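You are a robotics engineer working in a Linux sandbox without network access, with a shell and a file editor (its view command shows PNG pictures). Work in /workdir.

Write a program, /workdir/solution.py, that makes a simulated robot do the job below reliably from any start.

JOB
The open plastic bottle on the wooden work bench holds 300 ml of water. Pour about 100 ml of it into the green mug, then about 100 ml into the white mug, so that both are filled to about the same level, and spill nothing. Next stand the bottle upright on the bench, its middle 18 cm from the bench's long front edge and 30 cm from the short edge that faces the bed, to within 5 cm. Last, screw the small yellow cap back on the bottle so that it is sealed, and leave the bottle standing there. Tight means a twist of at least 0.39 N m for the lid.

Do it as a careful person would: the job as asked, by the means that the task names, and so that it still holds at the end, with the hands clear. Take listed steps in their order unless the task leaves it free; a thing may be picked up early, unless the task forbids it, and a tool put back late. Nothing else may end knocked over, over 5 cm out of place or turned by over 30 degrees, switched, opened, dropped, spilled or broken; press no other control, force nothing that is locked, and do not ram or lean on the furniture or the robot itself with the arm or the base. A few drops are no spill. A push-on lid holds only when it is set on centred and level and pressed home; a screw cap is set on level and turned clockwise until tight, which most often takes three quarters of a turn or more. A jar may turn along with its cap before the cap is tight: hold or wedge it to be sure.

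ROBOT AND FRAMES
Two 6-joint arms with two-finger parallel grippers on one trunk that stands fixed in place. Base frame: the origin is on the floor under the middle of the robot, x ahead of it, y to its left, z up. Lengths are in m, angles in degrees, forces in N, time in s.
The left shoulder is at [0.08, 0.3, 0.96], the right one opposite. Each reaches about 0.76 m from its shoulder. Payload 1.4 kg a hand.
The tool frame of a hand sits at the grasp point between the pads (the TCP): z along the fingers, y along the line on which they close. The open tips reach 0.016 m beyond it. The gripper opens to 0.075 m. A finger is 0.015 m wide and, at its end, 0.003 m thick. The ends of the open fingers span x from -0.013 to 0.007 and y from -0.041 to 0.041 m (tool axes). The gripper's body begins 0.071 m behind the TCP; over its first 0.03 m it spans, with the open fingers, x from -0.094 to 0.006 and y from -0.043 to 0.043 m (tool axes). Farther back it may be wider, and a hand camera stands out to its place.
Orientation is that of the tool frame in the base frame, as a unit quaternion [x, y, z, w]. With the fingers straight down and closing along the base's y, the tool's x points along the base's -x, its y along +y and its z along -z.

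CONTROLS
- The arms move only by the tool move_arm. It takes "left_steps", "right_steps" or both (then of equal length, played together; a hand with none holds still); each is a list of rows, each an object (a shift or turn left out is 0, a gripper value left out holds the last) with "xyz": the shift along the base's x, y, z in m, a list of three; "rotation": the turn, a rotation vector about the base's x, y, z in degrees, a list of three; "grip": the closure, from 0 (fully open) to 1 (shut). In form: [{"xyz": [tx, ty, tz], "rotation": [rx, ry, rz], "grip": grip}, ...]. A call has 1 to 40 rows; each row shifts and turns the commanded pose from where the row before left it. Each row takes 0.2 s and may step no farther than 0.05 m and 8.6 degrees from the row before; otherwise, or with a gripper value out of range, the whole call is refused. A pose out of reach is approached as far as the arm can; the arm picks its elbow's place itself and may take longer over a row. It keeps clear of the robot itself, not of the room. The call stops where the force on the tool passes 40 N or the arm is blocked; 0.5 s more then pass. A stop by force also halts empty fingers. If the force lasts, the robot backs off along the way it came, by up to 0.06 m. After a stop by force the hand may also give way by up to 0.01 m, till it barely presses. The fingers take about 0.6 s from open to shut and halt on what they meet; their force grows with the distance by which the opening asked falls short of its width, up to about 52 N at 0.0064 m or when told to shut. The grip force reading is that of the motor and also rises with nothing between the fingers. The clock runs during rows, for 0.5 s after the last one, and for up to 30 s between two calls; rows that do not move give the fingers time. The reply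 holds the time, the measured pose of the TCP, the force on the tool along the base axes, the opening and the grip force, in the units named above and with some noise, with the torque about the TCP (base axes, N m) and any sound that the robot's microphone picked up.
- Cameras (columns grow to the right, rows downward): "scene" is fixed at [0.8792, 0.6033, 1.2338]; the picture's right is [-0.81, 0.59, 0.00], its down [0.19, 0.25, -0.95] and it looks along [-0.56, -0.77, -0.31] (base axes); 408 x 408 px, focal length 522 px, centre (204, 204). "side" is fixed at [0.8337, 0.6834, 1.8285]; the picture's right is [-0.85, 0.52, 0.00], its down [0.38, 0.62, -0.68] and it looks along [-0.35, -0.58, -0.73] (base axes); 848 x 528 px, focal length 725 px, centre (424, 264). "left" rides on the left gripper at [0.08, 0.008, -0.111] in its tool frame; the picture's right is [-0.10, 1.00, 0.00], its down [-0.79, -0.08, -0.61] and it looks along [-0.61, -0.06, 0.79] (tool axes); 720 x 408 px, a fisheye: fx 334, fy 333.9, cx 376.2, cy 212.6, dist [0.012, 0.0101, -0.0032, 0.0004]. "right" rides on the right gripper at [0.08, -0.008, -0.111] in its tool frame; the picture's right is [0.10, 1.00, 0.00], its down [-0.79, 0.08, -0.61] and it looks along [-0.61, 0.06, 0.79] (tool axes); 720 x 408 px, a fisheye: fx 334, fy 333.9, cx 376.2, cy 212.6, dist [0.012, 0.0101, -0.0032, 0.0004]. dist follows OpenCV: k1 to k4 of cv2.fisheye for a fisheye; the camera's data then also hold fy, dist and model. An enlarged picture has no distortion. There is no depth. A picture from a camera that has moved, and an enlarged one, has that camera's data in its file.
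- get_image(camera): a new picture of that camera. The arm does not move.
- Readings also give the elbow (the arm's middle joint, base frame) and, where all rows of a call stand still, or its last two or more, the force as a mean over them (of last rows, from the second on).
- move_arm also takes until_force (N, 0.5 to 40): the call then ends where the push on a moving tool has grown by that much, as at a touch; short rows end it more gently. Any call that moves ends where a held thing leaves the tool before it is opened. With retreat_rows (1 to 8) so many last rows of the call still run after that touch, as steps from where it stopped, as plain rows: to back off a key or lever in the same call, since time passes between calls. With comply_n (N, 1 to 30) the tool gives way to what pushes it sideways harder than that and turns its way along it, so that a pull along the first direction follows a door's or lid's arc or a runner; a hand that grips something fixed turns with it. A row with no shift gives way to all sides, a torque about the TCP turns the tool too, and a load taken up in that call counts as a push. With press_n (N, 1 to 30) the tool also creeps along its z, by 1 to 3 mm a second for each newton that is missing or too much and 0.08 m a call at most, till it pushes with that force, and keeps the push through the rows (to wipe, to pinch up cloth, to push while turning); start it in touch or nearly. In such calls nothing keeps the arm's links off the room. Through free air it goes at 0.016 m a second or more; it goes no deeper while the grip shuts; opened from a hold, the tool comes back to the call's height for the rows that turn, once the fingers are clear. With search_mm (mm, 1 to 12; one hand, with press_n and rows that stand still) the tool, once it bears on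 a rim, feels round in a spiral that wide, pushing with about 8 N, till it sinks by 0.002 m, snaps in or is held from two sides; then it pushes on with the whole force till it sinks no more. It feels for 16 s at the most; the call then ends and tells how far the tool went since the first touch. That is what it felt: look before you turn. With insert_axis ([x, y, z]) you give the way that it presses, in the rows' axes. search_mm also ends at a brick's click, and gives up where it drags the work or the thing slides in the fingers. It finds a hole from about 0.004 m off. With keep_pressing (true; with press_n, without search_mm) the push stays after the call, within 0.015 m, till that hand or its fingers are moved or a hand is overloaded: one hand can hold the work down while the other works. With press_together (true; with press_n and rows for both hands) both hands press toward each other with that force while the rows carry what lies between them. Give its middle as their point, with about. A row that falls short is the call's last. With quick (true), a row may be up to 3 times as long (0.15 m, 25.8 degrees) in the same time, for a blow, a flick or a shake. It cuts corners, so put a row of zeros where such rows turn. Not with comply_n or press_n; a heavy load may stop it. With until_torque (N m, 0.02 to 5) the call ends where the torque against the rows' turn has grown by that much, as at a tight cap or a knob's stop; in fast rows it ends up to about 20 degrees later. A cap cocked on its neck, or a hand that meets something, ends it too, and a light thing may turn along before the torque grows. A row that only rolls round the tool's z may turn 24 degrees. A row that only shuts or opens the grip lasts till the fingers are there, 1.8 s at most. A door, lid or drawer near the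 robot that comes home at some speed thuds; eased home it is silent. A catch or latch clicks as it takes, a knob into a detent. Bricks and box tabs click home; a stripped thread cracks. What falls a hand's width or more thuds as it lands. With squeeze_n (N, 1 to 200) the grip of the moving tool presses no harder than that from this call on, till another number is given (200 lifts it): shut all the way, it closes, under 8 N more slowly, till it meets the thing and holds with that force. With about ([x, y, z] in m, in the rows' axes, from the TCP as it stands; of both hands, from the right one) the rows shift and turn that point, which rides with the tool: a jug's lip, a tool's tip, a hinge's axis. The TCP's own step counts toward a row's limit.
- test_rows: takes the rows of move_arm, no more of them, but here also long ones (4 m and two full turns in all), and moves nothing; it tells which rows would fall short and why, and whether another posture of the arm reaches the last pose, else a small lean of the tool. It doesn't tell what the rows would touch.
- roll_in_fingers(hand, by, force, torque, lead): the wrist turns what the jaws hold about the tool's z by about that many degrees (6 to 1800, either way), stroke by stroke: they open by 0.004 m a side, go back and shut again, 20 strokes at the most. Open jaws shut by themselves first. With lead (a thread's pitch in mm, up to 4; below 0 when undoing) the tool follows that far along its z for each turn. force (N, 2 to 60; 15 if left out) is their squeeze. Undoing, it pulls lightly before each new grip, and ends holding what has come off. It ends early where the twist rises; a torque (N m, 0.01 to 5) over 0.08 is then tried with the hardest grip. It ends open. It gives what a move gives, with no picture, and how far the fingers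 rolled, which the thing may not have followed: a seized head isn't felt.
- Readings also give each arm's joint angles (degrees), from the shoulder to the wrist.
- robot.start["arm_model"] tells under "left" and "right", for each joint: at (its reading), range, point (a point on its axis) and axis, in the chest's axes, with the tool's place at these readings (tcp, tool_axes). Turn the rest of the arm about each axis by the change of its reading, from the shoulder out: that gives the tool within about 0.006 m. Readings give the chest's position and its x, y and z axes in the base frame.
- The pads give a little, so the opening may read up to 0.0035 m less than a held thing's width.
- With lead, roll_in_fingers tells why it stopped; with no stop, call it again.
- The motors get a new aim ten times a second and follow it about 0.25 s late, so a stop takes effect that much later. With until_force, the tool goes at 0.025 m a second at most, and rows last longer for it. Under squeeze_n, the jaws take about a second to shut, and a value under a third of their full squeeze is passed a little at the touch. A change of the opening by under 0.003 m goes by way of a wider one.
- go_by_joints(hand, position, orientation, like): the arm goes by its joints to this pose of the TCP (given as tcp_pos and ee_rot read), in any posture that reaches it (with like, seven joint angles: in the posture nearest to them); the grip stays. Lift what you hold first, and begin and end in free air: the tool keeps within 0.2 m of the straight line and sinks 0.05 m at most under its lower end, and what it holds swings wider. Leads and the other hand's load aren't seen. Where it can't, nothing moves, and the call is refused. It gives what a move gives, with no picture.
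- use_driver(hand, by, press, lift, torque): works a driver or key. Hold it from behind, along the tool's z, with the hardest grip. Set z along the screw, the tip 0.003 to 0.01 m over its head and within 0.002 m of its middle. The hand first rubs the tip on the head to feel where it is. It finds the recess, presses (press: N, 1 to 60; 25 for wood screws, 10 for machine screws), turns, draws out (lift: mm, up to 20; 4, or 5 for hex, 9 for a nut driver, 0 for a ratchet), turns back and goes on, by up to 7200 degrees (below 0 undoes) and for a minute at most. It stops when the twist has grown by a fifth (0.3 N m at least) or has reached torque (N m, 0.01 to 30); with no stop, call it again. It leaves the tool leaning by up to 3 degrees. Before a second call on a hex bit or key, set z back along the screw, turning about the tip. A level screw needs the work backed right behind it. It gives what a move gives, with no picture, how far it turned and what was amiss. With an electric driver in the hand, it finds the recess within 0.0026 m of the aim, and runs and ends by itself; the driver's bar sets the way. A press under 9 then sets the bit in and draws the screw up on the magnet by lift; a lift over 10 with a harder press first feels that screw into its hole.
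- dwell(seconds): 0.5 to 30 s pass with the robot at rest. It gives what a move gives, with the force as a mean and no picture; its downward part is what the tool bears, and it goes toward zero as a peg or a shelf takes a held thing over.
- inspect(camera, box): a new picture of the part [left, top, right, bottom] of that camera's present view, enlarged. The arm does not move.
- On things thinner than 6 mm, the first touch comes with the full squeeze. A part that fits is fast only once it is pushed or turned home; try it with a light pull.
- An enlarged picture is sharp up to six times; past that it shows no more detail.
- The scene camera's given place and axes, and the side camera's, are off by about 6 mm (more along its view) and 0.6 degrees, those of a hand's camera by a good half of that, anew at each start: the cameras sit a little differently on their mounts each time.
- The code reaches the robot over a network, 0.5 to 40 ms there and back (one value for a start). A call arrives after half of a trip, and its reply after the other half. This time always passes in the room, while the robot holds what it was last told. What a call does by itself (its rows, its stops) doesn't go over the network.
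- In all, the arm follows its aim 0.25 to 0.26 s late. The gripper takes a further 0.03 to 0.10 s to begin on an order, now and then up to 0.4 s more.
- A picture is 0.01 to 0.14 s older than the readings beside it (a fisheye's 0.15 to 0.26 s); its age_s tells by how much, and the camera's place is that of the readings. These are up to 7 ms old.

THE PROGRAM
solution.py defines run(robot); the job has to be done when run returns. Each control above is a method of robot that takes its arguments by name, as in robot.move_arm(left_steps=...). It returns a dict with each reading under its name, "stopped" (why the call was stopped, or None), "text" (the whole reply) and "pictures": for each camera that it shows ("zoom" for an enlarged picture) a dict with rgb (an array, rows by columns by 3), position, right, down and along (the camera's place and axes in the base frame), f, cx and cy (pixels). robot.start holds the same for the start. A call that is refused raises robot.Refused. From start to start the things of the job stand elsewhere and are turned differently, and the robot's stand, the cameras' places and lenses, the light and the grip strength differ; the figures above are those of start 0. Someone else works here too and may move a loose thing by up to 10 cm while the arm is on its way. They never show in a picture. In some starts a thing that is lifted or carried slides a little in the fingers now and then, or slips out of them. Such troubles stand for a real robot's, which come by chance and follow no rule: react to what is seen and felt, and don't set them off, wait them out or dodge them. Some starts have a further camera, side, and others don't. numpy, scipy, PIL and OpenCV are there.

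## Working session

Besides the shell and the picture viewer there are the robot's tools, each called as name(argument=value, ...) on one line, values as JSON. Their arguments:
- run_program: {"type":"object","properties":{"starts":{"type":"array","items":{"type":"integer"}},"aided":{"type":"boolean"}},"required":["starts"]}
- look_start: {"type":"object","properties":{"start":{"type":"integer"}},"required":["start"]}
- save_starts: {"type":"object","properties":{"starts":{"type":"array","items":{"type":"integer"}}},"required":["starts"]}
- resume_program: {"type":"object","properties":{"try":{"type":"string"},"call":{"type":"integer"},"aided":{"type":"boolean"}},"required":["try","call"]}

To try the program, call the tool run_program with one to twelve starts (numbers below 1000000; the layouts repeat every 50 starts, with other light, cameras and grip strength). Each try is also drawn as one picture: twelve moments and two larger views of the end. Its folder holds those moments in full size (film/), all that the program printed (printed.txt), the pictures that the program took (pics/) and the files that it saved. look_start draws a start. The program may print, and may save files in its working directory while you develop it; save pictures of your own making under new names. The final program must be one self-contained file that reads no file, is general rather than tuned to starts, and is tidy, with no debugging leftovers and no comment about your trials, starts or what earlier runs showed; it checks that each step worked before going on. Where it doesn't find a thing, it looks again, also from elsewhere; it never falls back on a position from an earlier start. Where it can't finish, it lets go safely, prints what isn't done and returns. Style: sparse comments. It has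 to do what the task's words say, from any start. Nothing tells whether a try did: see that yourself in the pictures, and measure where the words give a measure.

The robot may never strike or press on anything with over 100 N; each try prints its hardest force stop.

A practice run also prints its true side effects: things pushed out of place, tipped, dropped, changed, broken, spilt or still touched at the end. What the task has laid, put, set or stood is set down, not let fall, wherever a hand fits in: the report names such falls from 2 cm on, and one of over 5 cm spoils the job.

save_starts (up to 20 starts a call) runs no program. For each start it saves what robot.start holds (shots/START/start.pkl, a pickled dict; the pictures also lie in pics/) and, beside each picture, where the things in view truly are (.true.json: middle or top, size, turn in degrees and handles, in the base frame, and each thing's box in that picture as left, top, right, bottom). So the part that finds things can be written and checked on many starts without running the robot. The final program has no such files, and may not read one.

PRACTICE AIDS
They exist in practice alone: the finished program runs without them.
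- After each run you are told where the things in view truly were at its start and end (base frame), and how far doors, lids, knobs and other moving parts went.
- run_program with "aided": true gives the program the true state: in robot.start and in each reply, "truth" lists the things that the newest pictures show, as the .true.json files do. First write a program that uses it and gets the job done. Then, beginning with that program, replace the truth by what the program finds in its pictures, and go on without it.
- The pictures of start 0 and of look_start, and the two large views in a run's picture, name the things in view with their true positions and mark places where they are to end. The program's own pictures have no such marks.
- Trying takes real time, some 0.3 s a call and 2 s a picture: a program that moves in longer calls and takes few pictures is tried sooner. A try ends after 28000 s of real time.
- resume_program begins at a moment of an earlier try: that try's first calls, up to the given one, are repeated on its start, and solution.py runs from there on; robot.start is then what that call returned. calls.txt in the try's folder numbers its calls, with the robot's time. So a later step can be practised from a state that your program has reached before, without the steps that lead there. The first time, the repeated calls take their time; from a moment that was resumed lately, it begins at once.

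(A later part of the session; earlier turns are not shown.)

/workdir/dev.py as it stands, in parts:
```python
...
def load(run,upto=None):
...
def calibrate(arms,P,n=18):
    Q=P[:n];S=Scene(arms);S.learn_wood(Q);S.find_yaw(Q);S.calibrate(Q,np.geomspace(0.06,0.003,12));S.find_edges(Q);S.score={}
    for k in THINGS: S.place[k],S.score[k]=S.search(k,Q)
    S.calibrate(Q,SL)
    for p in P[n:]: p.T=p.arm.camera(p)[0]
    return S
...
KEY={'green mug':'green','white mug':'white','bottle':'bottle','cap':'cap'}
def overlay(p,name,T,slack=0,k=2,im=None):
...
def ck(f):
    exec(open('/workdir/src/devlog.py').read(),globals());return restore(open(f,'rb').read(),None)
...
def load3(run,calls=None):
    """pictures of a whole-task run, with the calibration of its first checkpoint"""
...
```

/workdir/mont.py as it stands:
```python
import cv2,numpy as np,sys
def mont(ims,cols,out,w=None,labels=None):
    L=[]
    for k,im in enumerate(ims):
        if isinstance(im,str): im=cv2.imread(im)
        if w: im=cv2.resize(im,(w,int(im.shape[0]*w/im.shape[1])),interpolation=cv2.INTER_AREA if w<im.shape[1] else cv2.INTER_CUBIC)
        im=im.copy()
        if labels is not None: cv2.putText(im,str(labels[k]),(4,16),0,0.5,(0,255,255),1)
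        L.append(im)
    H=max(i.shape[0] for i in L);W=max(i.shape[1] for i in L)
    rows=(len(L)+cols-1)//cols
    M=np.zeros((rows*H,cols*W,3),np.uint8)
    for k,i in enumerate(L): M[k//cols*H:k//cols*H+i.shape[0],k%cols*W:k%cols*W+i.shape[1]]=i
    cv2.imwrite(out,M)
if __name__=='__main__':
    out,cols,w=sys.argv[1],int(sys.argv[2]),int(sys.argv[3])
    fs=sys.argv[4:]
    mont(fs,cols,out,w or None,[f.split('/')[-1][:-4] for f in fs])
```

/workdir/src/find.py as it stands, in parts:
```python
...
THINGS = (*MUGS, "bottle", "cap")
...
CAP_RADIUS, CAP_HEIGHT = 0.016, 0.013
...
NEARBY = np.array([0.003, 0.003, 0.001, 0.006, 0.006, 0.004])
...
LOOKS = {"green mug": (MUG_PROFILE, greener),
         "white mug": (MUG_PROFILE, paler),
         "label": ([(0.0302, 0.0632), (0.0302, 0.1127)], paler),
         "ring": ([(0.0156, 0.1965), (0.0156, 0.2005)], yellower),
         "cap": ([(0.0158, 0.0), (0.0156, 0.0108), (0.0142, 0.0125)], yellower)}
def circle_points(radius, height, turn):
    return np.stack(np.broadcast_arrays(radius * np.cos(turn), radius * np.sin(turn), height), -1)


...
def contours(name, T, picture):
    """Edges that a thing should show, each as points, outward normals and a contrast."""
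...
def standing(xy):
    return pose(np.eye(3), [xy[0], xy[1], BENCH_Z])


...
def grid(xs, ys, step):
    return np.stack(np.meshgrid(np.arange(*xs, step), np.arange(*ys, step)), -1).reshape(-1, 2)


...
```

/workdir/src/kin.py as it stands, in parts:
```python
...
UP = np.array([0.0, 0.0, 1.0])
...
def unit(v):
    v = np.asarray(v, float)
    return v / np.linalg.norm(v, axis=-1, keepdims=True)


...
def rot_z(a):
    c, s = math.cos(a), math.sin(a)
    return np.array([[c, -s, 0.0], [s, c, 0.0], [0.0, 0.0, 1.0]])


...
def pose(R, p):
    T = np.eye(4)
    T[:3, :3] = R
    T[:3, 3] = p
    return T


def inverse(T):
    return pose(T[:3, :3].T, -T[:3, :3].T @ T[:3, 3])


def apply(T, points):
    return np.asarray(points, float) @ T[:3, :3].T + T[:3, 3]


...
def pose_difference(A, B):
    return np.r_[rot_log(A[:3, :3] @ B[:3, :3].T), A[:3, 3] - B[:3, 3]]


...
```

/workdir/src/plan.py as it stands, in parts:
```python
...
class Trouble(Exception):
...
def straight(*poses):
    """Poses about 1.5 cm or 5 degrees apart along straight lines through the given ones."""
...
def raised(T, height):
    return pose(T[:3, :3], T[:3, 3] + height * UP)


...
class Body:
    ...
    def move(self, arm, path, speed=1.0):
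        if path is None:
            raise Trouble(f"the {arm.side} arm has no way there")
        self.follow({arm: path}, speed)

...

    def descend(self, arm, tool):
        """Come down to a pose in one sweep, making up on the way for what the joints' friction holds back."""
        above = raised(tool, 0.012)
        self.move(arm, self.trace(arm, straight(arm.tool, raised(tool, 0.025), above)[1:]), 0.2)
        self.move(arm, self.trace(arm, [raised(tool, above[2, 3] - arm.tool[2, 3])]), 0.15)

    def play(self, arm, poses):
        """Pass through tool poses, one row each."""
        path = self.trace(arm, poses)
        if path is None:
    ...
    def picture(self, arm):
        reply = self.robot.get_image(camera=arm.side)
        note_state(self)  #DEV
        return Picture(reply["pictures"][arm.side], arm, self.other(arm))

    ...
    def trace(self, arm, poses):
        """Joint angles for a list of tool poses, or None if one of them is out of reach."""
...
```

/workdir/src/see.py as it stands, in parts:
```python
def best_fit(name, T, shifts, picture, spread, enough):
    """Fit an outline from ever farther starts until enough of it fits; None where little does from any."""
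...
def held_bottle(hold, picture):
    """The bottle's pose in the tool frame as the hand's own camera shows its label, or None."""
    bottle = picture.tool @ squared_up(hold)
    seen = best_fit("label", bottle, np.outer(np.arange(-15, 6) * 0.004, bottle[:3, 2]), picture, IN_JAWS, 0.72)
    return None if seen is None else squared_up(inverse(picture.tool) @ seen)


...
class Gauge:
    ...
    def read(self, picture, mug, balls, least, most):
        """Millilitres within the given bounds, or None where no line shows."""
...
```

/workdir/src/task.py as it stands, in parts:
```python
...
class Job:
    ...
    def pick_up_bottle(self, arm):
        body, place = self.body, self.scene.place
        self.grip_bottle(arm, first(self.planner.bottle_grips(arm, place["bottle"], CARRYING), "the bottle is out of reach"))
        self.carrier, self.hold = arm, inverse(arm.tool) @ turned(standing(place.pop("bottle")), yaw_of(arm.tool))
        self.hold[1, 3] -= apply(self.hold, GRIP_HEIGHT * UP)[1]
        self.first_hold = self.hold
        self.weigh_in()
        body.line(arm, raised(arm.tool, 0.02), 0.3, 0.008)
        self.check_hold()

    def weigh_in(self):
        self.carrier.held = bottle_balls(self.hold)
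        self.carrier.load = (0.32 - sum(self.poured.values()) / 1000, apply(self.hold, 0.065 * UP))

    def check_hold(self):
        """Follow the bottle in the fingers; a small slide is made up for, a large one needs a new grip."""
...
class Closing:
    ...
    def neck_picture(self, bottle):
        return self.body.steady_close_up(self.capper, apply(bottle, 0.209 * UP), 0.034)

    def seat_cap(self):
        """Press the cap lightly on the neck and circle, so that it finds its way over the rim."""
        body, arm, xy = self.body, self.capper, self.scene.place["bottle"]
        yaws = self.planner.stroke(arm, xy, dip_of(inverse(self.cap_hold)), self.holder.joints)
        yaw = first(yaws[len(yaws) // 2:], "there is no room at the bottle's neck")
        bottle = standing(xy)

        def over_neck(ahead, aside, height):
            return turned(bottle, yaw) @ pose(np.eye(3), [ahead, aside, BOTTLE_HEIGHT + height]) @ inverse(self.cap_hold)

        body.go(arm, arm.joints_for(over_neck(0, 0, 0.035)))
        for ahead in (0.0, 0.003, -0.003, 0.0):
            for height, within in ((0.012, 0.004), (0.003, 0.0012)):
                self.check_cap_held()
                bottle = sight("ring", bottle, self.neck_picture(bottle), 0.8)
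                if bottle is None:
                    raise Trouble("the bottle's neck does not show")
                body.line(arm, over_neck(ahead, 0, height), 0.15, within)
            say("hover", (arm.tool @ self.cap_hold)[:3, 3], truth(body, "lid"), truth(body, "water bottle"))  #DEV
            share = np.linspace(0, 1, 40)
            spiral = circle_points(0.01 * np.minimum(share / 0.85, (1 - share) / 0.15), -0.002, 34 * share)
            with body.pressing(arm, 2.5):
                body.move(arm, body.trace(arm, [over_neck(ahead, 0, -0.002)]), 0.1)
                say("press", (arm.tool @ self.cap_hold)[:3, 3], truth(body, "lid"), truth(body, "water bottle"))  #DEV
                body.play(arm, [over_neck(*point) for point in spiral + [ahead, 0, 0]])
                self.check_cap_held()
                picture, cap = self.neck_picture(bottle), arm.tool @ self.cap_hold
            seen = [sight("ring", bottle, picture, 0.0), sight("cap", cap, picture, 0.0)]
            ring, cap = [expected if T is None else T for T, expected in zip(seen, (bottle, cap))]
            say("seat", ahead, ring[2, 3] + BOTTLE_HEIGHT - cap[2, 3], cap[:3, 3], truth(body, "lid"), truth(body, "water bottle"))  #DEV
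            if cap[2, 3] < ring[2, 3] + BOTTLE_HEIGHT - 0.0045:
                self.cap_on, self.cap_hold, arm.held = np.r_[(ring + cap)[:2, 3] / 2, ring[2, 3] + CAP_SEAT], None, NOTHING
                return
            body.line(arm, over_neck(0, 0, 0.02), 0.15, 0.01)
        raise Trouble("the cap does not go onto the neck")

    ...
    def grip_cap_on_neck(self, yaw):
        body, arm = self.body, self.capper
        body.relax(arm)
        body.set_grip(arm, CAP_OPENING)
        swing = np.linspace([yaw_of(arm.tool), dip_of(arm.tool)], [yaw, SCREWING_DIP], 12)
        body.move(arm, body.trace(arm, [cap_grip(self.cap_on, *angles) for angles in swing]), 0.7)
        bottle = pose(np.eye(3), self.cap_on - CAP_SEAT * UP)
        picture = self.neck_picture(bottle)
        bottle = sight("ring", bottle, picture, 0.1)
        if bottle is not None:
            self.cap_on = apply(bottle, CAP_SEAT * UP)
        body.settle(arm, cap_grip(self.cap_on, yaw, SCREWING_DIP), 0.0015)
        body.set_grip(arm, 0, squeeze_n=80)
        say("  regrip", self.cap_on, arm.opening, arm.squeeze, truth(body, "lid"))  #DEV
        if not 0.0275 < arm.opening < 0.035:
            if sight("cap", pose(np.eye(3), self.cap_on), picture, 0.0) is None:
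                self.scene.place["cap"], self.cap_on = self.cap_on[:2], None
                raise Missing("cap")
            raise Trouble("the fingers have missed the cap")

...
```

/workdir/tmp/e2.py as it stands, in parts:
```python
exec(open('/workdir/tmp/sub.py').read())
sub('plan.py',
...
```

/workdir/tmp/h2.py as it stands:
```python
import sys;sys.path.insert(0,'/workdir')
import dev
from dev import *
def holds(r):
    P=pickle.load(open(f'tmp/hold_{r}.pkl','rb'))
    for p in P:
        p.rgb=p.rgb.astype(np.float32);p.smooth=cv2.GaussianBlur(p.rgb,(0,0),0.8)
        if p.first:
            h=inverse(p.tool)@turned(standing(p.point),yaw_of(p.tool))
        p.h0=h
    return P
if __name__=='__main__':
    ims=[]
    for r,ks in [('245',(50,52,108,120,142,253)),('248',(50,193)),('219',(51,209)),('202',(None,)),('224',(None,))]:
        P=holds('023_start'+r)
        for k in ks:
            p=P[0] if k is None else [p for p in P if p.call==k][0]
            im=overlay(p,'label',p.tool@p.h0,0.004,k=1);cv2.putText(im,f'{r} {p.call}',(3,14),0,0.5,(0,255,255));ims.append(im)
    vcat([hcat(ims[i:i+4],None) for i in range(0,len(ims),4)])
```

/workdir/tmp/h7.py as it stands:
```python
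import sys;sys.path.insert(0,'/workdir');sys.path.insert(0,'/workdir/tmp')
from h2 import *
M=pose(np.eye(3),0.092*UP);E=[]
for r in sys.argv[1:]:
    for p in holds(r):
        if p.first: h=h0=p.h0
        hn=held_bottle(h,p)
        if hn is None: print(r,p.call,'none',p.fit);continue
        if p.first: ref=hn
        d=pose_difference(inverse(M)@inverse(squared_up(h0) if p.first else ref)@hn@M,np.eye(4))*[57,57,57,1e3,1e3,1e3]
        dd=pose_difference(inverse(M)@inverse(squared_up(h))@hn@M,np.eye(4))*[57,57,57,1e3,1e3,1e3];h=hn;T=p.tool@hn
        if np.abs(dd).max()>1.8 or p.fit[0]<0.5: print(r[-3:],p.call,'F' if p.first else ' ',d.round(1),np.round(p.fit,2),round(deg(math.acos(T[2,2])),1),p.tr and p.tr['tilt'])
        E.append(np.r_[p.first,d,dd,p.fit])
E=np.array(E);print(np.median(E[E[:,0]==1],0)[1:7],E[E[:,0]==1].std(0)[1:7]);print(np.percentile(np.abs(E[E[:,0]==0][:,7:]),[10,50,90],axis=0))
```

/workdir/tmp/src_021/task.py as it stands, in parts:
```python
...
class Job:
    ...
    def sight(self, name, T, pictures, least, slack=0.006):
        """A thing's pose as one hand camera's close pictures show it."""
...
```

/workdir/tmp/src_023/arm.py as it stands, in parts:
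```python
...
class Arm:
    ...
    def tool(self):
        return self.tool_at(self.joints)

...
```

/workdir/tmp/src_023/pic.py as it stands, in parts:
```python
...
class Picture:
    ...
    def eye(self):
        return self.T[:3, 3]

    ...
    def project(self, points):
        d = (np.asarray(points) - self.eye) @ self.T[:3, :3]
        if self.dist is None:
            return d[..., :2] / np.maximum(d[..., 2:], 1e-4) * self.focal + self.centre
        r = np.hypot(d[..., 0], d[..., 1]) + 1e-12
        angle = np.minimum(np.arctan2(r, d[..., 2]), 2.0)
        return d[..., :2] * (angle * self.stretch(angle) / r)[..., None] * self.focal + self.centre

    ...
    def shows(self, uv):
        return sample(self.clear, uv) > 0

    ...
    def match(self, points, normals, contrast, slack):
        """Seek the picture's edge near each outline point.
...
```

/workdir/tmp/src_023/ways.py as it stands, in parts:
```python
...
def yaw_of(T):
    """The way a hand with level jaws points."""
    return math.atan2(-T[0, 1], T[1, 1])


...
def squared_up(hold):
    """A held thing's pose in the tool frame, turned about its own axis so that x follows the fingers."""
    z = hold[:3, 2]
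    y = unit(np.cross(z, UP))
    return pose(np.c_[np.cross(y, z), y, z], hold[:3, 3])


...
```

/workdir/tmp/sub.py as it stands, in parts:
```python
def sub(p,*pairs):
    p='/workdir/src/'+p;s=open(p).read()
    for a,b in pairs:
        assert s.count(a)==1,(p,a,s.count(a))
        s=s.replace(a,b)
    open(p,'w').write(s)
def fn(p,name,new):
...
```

View /workdir/tmp/m.png

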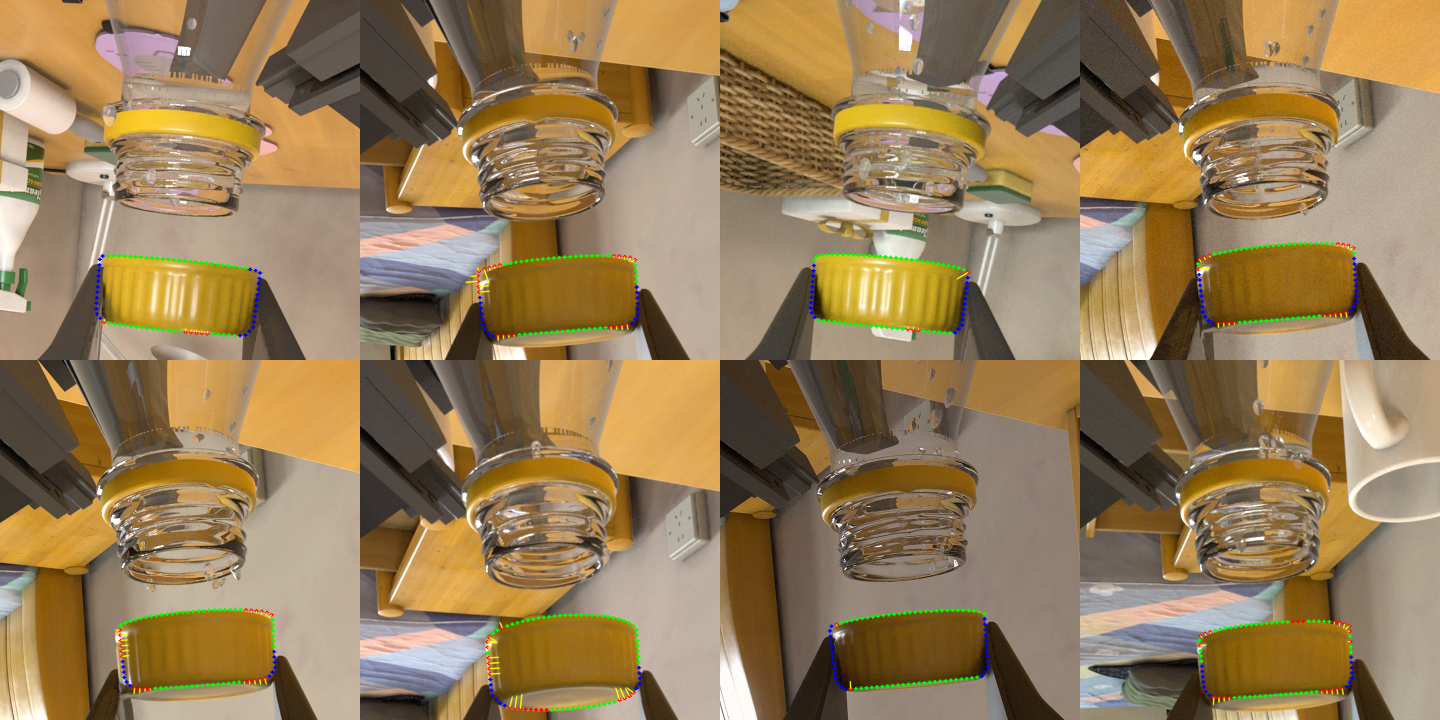

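```bash
cd /workdir; cat > tmp/e3.py <<'EOF'
exec(open('/workdir/tmp/sub.py').read())
fn('plan.py','descend','''
    def descend(self, arm, tool):
        """Come down to a pose in steps that each make up for what the joints' friction has held back."""
        self.move(arm, self.trace(arm, straight(arm.tool, raised(tool, 0.025), raised(tool, 0.014))[1:]), 0.2)
        lag = 0.0
        for asked, height in ((0.014, 0.005), (0.005, 0.0)):
            lag += arm.tool[2, 3] - tool[2, 3] - asked
            self.move(arm, self.trace(arm, [raised(tool, height - lag)]), 0.15)
''')
sub('task.py',('''                bottle = sight("ring", bottle, self.neck_picture(bottle), 0.8)
                if bottle is None:
                    raise Trouble("the bottle's neck does not show")
''','''                picture = self.neck_picture(bottle)
                self.follow_cap(picture)
                bottle = sight("ring", bottle, picture, 0.8)
                if bottle is None:
                    raise Trouble("the bottle's neck does not show")
'''),
('''            seen = [sight("ring", bottle, picture, 0.0), sight("cap", cap, picture, 0.0)]
            ring, cap = [expected if T is None else T for T, expected in zip(seen, (bottle, cap))]
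''','''            ring = sight("ring", bottle, picture, 0.0)
            ring = bottle if ring is None else ring
'''),
('''    def seat_cap(self):''','''    def follow_cap(self, picture):
        """Note where the cap is held, if the picture shows that it has slid."""
        cap = self.capper.tool @ self.cap_hold
        seen = sight("cap", cap, picture, 0.0) if picture.shows(picture.project(apply(cap, CAP_HEIGHT * UP))) else None
        if seen is not None and np.linalg.norm((seen - cap)[:3, 3]) > 0.003:
            self.cap_hold = inverse(self.capper.tool) @ seen

    def seat_cap(self):'''))
EOF
python3 tmp/e3.py; ./build.sh; for r in 202 213 219 229; do grep -E "regrip|turn" runs/023_start$r/say.txt | tail -7 | cut -c1-130; done; grep -c . runs/023_start202/calls.txt; tail -1 runs/023_start202/calls.txt | cut -c1-200
```

```text
  turn 3 29 0.3251 [ 0.4089 -0.2412] 0.0303 <[0.401, 0.044, 0.971] 1 22> <[0.402, 0.044, 0.867] 1 -142>
  turn 3 32 0.3988 [ 0.476  -0.3215] 0.0303 <[0.4, 0.044, 0.971] 1 19> <[0.402, 0.044, 0.867] 1 -142>
  turn 3 34 0.4834 [ 0.5355 -0.4312] 0.0303 <[0.4, 0.044, 0.971] 1 17> <[0.402, 0.044, 0.867] 1 -142>
  turn 3 37 0.5108 [ 0.5696 -0.452 ] 0.0303 <[0.399, 0.044, 0.971] 1 14> <[0.402, 0.043, 0.867] 1 -143>
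  turn 3 40 0.5937 [ 0.6955 -0.4919] 0.0303 <[0.399, 0.044, 0.971] 2 12> <[0.402, 0.043, 0.867] 1 -143>
  turn 3 43 0.6209 [ 0.7023 -0.5395] 0.0303 <[0.399, 0.044, 0.971] 2 10> <[0.401, 0.043, 0.867] 2 -143>
  turn 3 46 0.6824 [ 0.785  -0.5798] 0.0303 <[0.398, 0.044, 0.971] 2 7> <[0.401, 0.043, 0.867] 2 -143>
  turn 4 14 0.3088 [ 0.3603 -0.2572] 0.0302 <[0.51, -0.001, 0.971] 1 -12> <[0.511, 0.001, 0.867] 1 -63>
  turn 4 17 0.3661 [ 0.4064 -0.3259] 0.0302 <[0.51, -0.001, 0.971] 1 -14> <[0.512, 0.001, 0.867] 1 -63>
  turn 4 20 0.4438 [ 0.4989 -0.3886] 0.0302 <[0.51, 0.0, 0.971] 1 -17> <[0.512, 0.001, 0.867] 1 -63>
  turn 4 23 0.5681 [ 0.6679 -0.4684] 0.0302 <[0.51, -0.001, 0.971] 1 -19> <[0.512, 0.0, 0.867] 1 -63>
  turn 4 26 0.5654 [ 0.6516 -0.4793] 0.0302 <[0.511, -0.001, 0.971] 1 -22> <[0.513, 0.0, 0.867] 1 -63>
  turn 4 29 0.6316 [ 0.729  -0.5343] 0.0302 <[0.511, -0.001, 0.97] 1 -24> <[0.513, 0.0, 0.867] 1 -64>
  turn 4 32 0.7072 [ 0.7927 -0.6217] 0.0302 <[0.512, -0.001, 0.97] 1 -27> <[0.513, -0.001, 0.867] 1 -64>
  turn 3 65 0.479 [ 0.6074 -0.3505] 0.0302 <[0.512, 0.048, 0.971] 2 -26> <[0.514, 0.05, 0.867] 2 -176>
  regrip [0.5128 0.0485 0.9681] 0.0302 57.3 <[0.512, 0.048, 0.971] 2 -26>
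  turn 4 3 0.472 [ 0.5331 -0.4108] 0.0302 <[0.512, 0.048, 0.971] 2 -26> <[0.514, 0.05, 0.867] 1 -176>
  turn 4 6 0.5374 [ 0.5861 -0.4886] 0.0302 <[0.512, 0.048, 0.971] 1 -29> <[0.515, 0.05, 0.867] 1 -176>
  turn 4 9 0.5808 [ 0.6234 -0.5381] 0.0302 <[0.513, 0.048, 0.971] 1 -31> <[0.515, 0.049, 0.867] 1 -177>
  turn 4 11 0.6513 [ 0.7111 -0.5915] 0.0302 <[0.513, 0.049, 0.97] 1 -34> <[0.515, 0.049, 0.867] 1 -177>
  turn 4 14 0.7309 [ 0.8407 -0.6212] 0.0302 <[0.513, 0.049, 0.97] 1 -36> <[0.515, 0.049, 0.867] 1 -178>
  regrip [ 0.5074 -0.0514  0.9703] 0.0301 49.8 <[0.507, -0.052, 0.971] 2 15>
  turn 4 3 0.4609 [ 0.5354 -0.3864] 0.0301 <[0.508, -0.053, 0.971] 1 14> <[0.509, -0.051, 0.867] 1 29>
  turn 4 6 0.4949 [ 0.5546 -0.4351] 0.0301 <[0.508, -0.053, 0.971] 1 11> <[0.51, -0.052, 0.867] 1 28>
  turn 4 9 0.5196 [ 0.604  -0.4351] 0.0301 <[0.509, -0.053, 0.971] 1 9> <[0.51, -0.052, 0.867] 1 28>
  turn 4 11 0.6203 [ 0.7167 -0.5239] 0.0301 <[0.51, -0.054, 0.97] 1 7> <[0.511, -0.052, 0.867] 1 28>
  turn 4 14 0.6373 [ 0.7253 -0.5493] 0.0301 <[0.51, -0.054, 0.97] 1 5> <[0.511, -0.053, 0.867] 1 27>
  turn 4 17 0.7356 [ 0.8026 -0.6686] 0.0301 <[0.511, -0.054, 0.97] 1 2> <[0.512, -0.053, 0.867] 1 27>
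358
358 425.0 s get_image
```

```bash
cd /workdir; cat > tmp/s1.py <<'EOF'
import sys;sys.path.insert(0,'/workdir')
import dev
from dev import *
dev.say=lambda *a:0
for run in sys.argv[1:]:
    arms,P,truth,L=load(run,18);S=calibrate(arms,P)
    old=ck(sorted(glob.glob(run+'/ck_step1_*'))[0]).scene;dev.say=lambda *a:0
    print(run[-3:],' '.join(f"{KEY[n]} {S.score[n]:.2f} {1000*np.linalg.norm(S.place[n]-truth[KEY[n]]['xy']):.1f}({1000*np.linalg.norm(old.place[n]-truth[KEY[n]]['xy']):.1f})" for n in THINGS if KEY[n] in truth),end=' | ')
    job,P,L=load3(run,lambda j,n,kw:n=='inspect' and L[j-1][0]=='dwell' and L[j][2]['notes']['radius']==0.058);dev.say=lambda *a:0
    for k,p in P.items():
        t={x['name']:x for x in p.truth}['water bottle'];T=sight('label',standing(p.notes['point']),p,1.0)
        print(((T-standing(t['centre']))[:3,3]@rot_z(yaw_of(p.tool))*1000).round().astype(int),round(p.fit[0],2),end=' ')
    print(flush=True)
EOF
(python3 tmp/s1.py runs/023_start2{02,07,11,13,19} > tmp/o1 &  python3 tmp/s1.py runs/023_start2{29,36,45,48} > tmp/o2; wait); cat tmp/o1 tmp/o2 | cut -c1-260
```

```text
202 green 0.85 2.5(2.6) white 0.82 0.8(0.7) bottle 0.63 2.0(0.8) cap 0.50 3.0(3.1) | [1 0 1] 0.81 [1 2 1] 0.66 [-9 -1  4] 0.66 [-4 -3  6] 0.64 
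207 green 0.86 2.0(1.7) white 0.83 1.8(2.1) bottle 0.64 3.3(1.8) cap 0.85 3.4(2.9) | [ 1 -2  2] 0.75 [-1  0  1] 0.75 [ 0 -1  1] 0.73 [-1  0  1] 0.62 
211 green 0.84 3.9(3.5) white 0.83 1.4(2.1) bottle 0.65 2.9(2.2) cap 0.81 4.6(4.3) | [ 0 -1  0] 0.72 [1 0 0] 0.73 [ 1 -3  3] 0.64 [0 1 2] 0.62 [0 1 2] 0.73 [0 0 2] 0.64 
213 green 0.83 1.1(1.0) white 0.85 1.6(1.8) bottle 0.60 0.9(1.7) cap 0.55 2.7(3.1) | [-2 -3  1] 0.73 [-2 -4  1] 0.61 [ 0 -1  3] 0.83 [1 0 4] 0.75 [-3 -4  1] 0.67 [-1 -1  2] 0.67 [-3 -2  1] 0.66 [ 0 -1  2] 0.61 
219 green 0.83 1.8(1.2) white 0.78 1.1(0.9) bottle 0.57 2.6(0.9) cap 0.77 3.4(3.0) | [ 1 -2 -1] 0.69 [ 1 -1 -1] 0.69 [-1 -2  3] 0.72 [-2 -1  3] 0.66 [-1 -2  1] 0.67 [-2 -1  1] 0.61 [-1 -1  1] 0.75 [-1 -1  1] 0.75 
229 green 0.83 0.6(0.7) white 0.82 0.4(0.6) bottle 0.67 0.7(0.9) cap 0.72 3.7(4.0) | [ 2 -1  0] 0.73 [ 2 -1  0] 0.69 [1 0 1] 0.77 [ 1 -1  1] 0.66 
236 green 0.80 0.9(1.0) white 0.74 2.4(2.4) bottle 0.56 2.9(1.0) cap 0.52 1.2(0.6) | [ 0 -1  3] 0.72 [-1  3  2] 0.66 [0 0 4] 0.7 [-1  1  3] 0.56 
245 green 0.78 1.0(1.3) white 0.84 2.0(2.3) bottle 0.63 1.1(1.5) cap 0.57 2.0(1.7) | [-1 -2 -1] 0.73 [0 1 0] 0.64 [-3 -1 -1] 0.7 [-3 -1  0] 0.69 [-3 -1  0] 0.69 [-3  0  0] 0.64 [-2 -4  1] 0.78 [-3 -2  1] 0.7 [0 2 1] 0.78 [-2 -1  1] 0.69 
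248 green 0.71 1.6(1.9) white 0.82 2.6(2.1) bottle 0.59 0.6(1.5) cap 0.72 3.0(2.8) | [-1  0 -1] 0.75 [ 0 -4 -1] 0.67 [ 2 -2  2] 0.84 [ 1 -2  2] 0.66 [  8 118 -15] 0.42 
```

```bash
cd /workdir; grep -h "^bottle" runs/023*/say.txt | awk '{printf "%s ", $NF}'; echo; cat > tmp/s2.py <<'EOF'
import sys;sys.path.insert(0,'/workdir')
import dev
from dev import *
Q=[]
for run in sorted(glob.glob('runs/023*')):
    L=pickle.load(open(run+'/log.pkl','rb'))
    job,P,L=load3(run,lambda j,n,kw:n=='inspect' and L[j-1][0]=='dwell' and L[j][2]['notes']['radius']==0.058 and not('248' in run and j>200));dev.say=lambda *a:0
    for p in P.values(): p.run=run[-3:]
    Q+=P.values()
for w in ([4,-2,4],[4,-3,2.5],[4,-4,1]):
  for en in (0.6,0.72,0.85):
    dev.darker=lambda i,o:(o-i)@np.array(w,float);E=[]
    for p in Q:
        t={x['name']:x for x in p.truth}['water bottle']
        shifts=[p.T[:3,:2]@s for s in grid((-0.012,0.013),(-0.012,0.013),0.006) if math.hypot(*s)<0.014]
        T=best_fit('label',standing(p.notes['point']),shifts,p,NEARBY,en)
        E.append(np.r_[(T-standing(t['centre']))[:3,3]@rot_z(yaw_of(p.tool))*1000,p.fit[0]/p.fit[1]])
        if w[1]==-2 and en==0.6 and abs(E[-1][0])>5: cv2.imwrite('tmp/m.png',overlay(p,'label',T,0.004));print(p.run,p.call)
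    E=np.array(E);print(w,en,len(E),E.mean(0),E.std(0),np.abs(E).max(0),E.min(0)[3])
EOF
python3 tmp/s2.py
```

```text
0.6512 0.6483 0.6851 0.6127 0.5882 0.6416 0.7247 0.5764 0.6933 0.6411 
202 245
[4, -2, 4] 0.6 68 [-0.629 -0.646  1.448  0.697] [1.726 1.469 1.351 0.056] [9.412 4.269 5.891 0.844] 0.5625
[4, -2, 4] 0.72 68 [-0.684 -0.406  1.394  0.722] [2.161 1.793 1.572 0.054] [10.813  4.743  6.07   0.844] 0.609375
[4, -2, 4] 0.85 68 [-0.667 -0.353  1.398  0.724] [2.168 1.907 1.57  0.055] [10.813  4.743  6.07   0.844] 0.609375
[4, -3, 2.5] 0.6 68 [-0.605 -0.605  1.465  0.703] [1.731 1.513 1.368 0.057] [9.413 4.331 5.889 0.844] 0.609375
[4, -3, 2.5] 0.72 68 [-0.679 -0.376  1.405  0.726] [2.179 1.766 1.566 0.053] [10.833  4.331  5.889  0.844] 0.609375
[4, -3, 2.5] 0.85 68 [-0.671 -0.36   1.406  0.733] [2.188 1.843 1.567 0.059] [10.833  4.331  5.889  0.859] 0.609375
[4, -4, 1] 0.6 68 [-0.625 -0.746  1.453  0.705] [1.74  1.34  1.359 0.061] [9.427 3.924 5.913 0.844] 0.578125
[4, -4, 1] 0.72 68 [-0.686 -0.518  1.401  0.727] [2.16  1.7   1.569 0.058] [10.845  4.324  5.913  0.844] 0.578125
[4, -4, 1] 0.85 68 [-0.667 -0.502  1.402  0.733] [2.171 1.78  1.571 0.062] [10.845  4.324  5.913  0.844] 0.578125
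```

View /workdir/tmp/m.png

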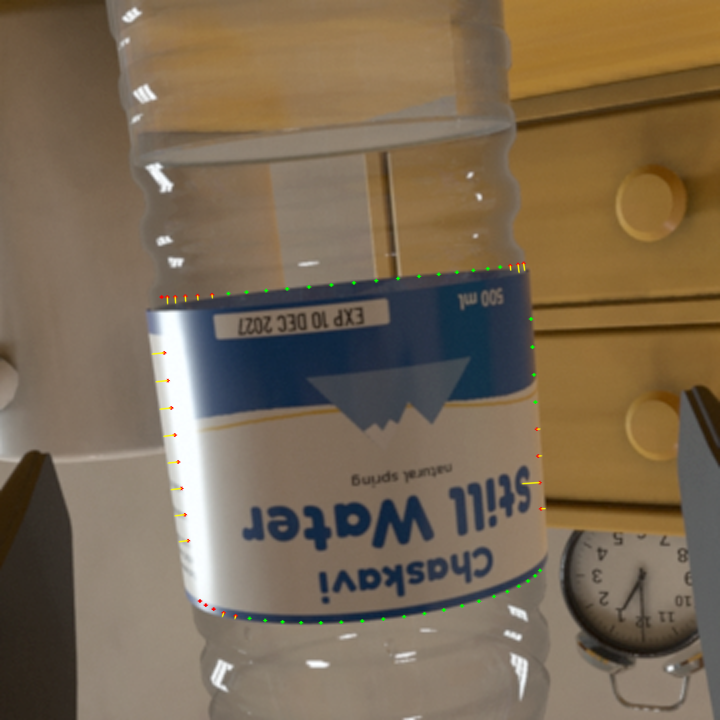

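```bash
cd /workdir; grep -E "sight label|^grip" runs/023_start202/say.txt; cat > tmp/s3.py <<'EOF'
import sys;sys.path.insert(0,'/workdir');sys.path.insert(0,'/workdir/tmp')
from h2 import *
Q=[];Hd=[]
for run in sorted(glob.glob('runs/023*')):
    L=pickle.load(open(run+'/log.pkl','rb'))
    job,P,L=load3(run,lambda j,n,kw:n=='inspect' and L[j-1][0]=='dwell' and L[j][2]['notes']['radius']==0.058 and not('248' in run and j>200) and j<320);dev.say=lambda *a:0
    Q+=P.values();Hd+=[p for p in holds(run[5:]) if p.first]
def bc(profile,T,eye,contrasts):
    local=apply(inverse(T),eye)
    facing,half=math.atan2(local[1],local[0]),math.acos(min(profile[0][0]/math.hypot(*local[:2]),0.9))
    parts=[]
    for (radius,height),sense in zip(profile,(-1,1)):
        arc=apply(T,circle_points(radius,height,facing+np.linspace(-0.85,0.85,24)*half))
        parts.append((arc,sense*unit(np.cross(np.gradient(arc,axis=0),arc-eye))))
    ends=circle_points(*np.linspace(*profile,12)[2:-2].T[...,None],facing+np.array([-half,half])).reshape(-1,3)
    parts.append((apply(T,ends),unit(ends*[1,1,0])@T[:3,:3].T))
    return [(*part,contrast) for part,contrast in zip(parts,contrasts)]
dev.band_contours=bc;M=pose(np.eye(3),0.092*UP)
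for r1,r2,dz in [(.0302,.0302,0),(.0315,.0315,0),(.0315,.0305,0),(.0305,.0315,0),(.031,.031,0),(.0318,.0302,0),(.0315,.0315,.001),(.031,.031,.001),(.031,.031,-.001)]:
    LOOKS['label']=([(r1,0.0632),(r2,0.1127+dz)],paler);E=[];F=[]
    for p in Q:
        t={x['name']:x for x in p.truth}['water bottle']
        T=sight('label',standing(p.notes['point']),p,1.0)
        E.append(np.r_[(T-standing(t['centre']))[:3,3]@rot_z(yaw_of(p.tool))*1000,[p.match(*c,0)[3].mean() for c in contours('label',T,p)]])
    for p in Hd:
        h=held_bottle(p.h0,p);F.append(np.r_[(pose_difference(inverse(M)@inverse(squared_up(p.h0))@h@M,np.eye(4))*[57,57,57,1e3,1e3,1e3])[[1,3,5]],p.fit[0]/p.fit[1]])
    E=np.array(E);F=np.array(F);print(r1,r2,dz,E.mean(0).round(2),E.std(0)[:3].round(1),'hold',F.mean(0).round(2),F.std(0)[:3].round(1))
EOF
python3 tmp/s3.py
```

```text
  sight label [0.489  0.0708 0.76  ] [0.4894 0.0722 0.7619] 0.9688 1.0 1
  sight label [0.4891 0.0721 0.76  ] [0.4897 0.0725 0.7617] 0.9219 1.0 1
grip right 0.0588 30.1 <[0.489, 0.071, 0.867] 0 -116>
  sight label [0.4041 0.0495 0.76  ] [0.3982 0.0513 0.7661] 0.6719 1.0 5
  sight label [0.3992 0.0505 0.76  ] [0.4003 0.0489 0.7667] 0.8281 1.0 5
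grip left 0.0585 32.3 <[0.405, 0.049, 0.867] 0 -141>
0.0302 0.0302 0 [-0.72 -0.85  1.39  0.85  0.75  0.36] [1.9 1.5 1.5] hold [ 0.59 -0.41  0.75  0.91] [0.5 0.5 1.3]
0.0315 0.0315 0 [ 0.35 -0.57  1.37  0.88  0.89  0.48] [1.9 1.5 1.5] hold [ 1.83  0.18 -0.29  0.81] [0.5 0.3 1.2]
0.0315 0.0305 0 [-0.85 -0.69  1.26  0.88  0.81  0.44] [2.  1.5 1.5] hold [ 1.76 -1.45 -0.65  0.81] [0.4 0.3 1.3]
0.0305 0.0315 0 [ 0.7  -0.75  1.51  0.86  0.85  0.35] [2.  1.4 1.5] hold [1.03 1.35 0.85 0.91] [0.5 0.5 1.3]
0.031 0.031 0 [-0.05 -0.78  1.38  0.87  0.82  0.39] [2.  1.4 1.5] hold [0.88 0.39 0.53 0.88] [0.6 0.4 1.2]
0.0318 0.0302 0 [-1.33 -0.62  1.19  0.87  0.8   0.41] [1.9 1.5 1.5] hold [ 1.81 -2.18 -0.96  0.8 ] [0.3 0.3 1.4]
0.0315 0.0315 0.001 [ 3.4  -0.75  1.55  0.86  0.83  0.36] [1.9 1.5 1.6] hold [0.8  2.71 1.01 0.89] [0.5 0.4 1.3]
0.031 0.031 0.001 [ 2.92 -0.8   1.56  0.85  0.79  0.33] [1.9 1.4 1.6] hold [0.65 2.2  1.13 0.9 ] [0.4 0.5 1.4]
0.031 0.031 -0.001 [-2.76 -0.56  1.19  0.89  0.86  0.53] [2.9 1.4 1.5] hold [ 1.91 -2.12 -0.75  0.8 ] [0.5 0.4 1.2]
```

```bash
cd /workdir; cat > tmp/e4.py <<'EOF'
exec(open('/workdir/tmp/sub.py').read())
sub('find.py',('[(0.0302, 0.0632), (0.0302, 0.1127)]','[(0.031, 0.0635), (0.031, 0.113)]'))
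sub('task.py',('''        self.first_hold = self.hold
        self.weigh_in()
''','''        self.first_hold = self.hold
        self.check_hold()
        self.first_hold = self.hold
        self.weigh_in()
'''))
EOF
python3 tmp/e4.py; ./build.sh;  python3 tmp/h7.py 023_start2{02,07,11,13,19,24,29,36,45,48}
```

```text
213 174 F [ 0.1  1.5 -0.  -0.2  0.2  2.9] [0.66 0.77 1.  ] 1.5 0
219 160   [ 0.4 -3.6 -0.1 -4.7 -0.2 -3.2] [0.66 0.75 2.  ] 3.1 3
219 217   [-0.1 -0.7  0.  -2.5 -0.2  0.2] [0.67 0.77 1.  ] 1.2 1
219 220   [-0.3 -3.3  0.1 -8.9 -0.3 -2.9] [0.56 0.7  1.  ] 1.7 3
224 60 F [ 0.6  1.1 -0.2  0.3  0.6  2.3] [0.72 0.77 1.  ] 1.3 0
224 216   [-0.2 -3.2  0.1 -2.7 -0.1 -0.1] [0.58 0.73 1.  ] 2.1 3
236 187   [-0.1 -5.8  0.  -5.5 -0.1 -2.1] [0.66 0.73 2.  ] 3.1 3
245 52   [ -1.3  -0.2   0.3  -2.2  -0.6 -18.1] [0.84 0.84 6.  ] 0.7 1
245 120   [-0.2 -1.8  0.1 -2.2 -0.1 -0.6] [0.72 0.75 1.  ] 54.5 54
245 253   [ 0.1 -1.3 -0.  -3.1 -0.  -0.8] [0.59 0.75 1.  ] 0.6 0
248 80   [-0.3 -2.1  0.1 -0.7 -0.1 -0.1] [0.72 0.78 1.  ] 71.9 71
248 198   [-0.4 -2.6  0.1  0.1 -0.1 -1.6] [0.69 0.78 1.  ] 0.3 1
248 201   [-0.4 -3.8  0.1  0.2 -0.3 -5.2] [0.7 0.8 1. ] 1.7 3
248 215   [-0.5 -7.8  0.2  0.9 -0.3 -7.6] [0.8 0.8 1. ] 54.4 54
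[ 0.199  0.955 -0.058  0.321  0.348  0.279] [0.284 0.558 0.08  0.405 0.469 1.181]
[[0.004 0.018 0.001 0.012 0.004 0.013 0.609 0.75  1.   ]
 [0.024 0.158 0.007 0.12  0.028 0.123 0.672 0.781 1.   ]
 [0.088 0.648 0.026 0.562 0.087 0.564 0.719 0.781 1.   ]]
```

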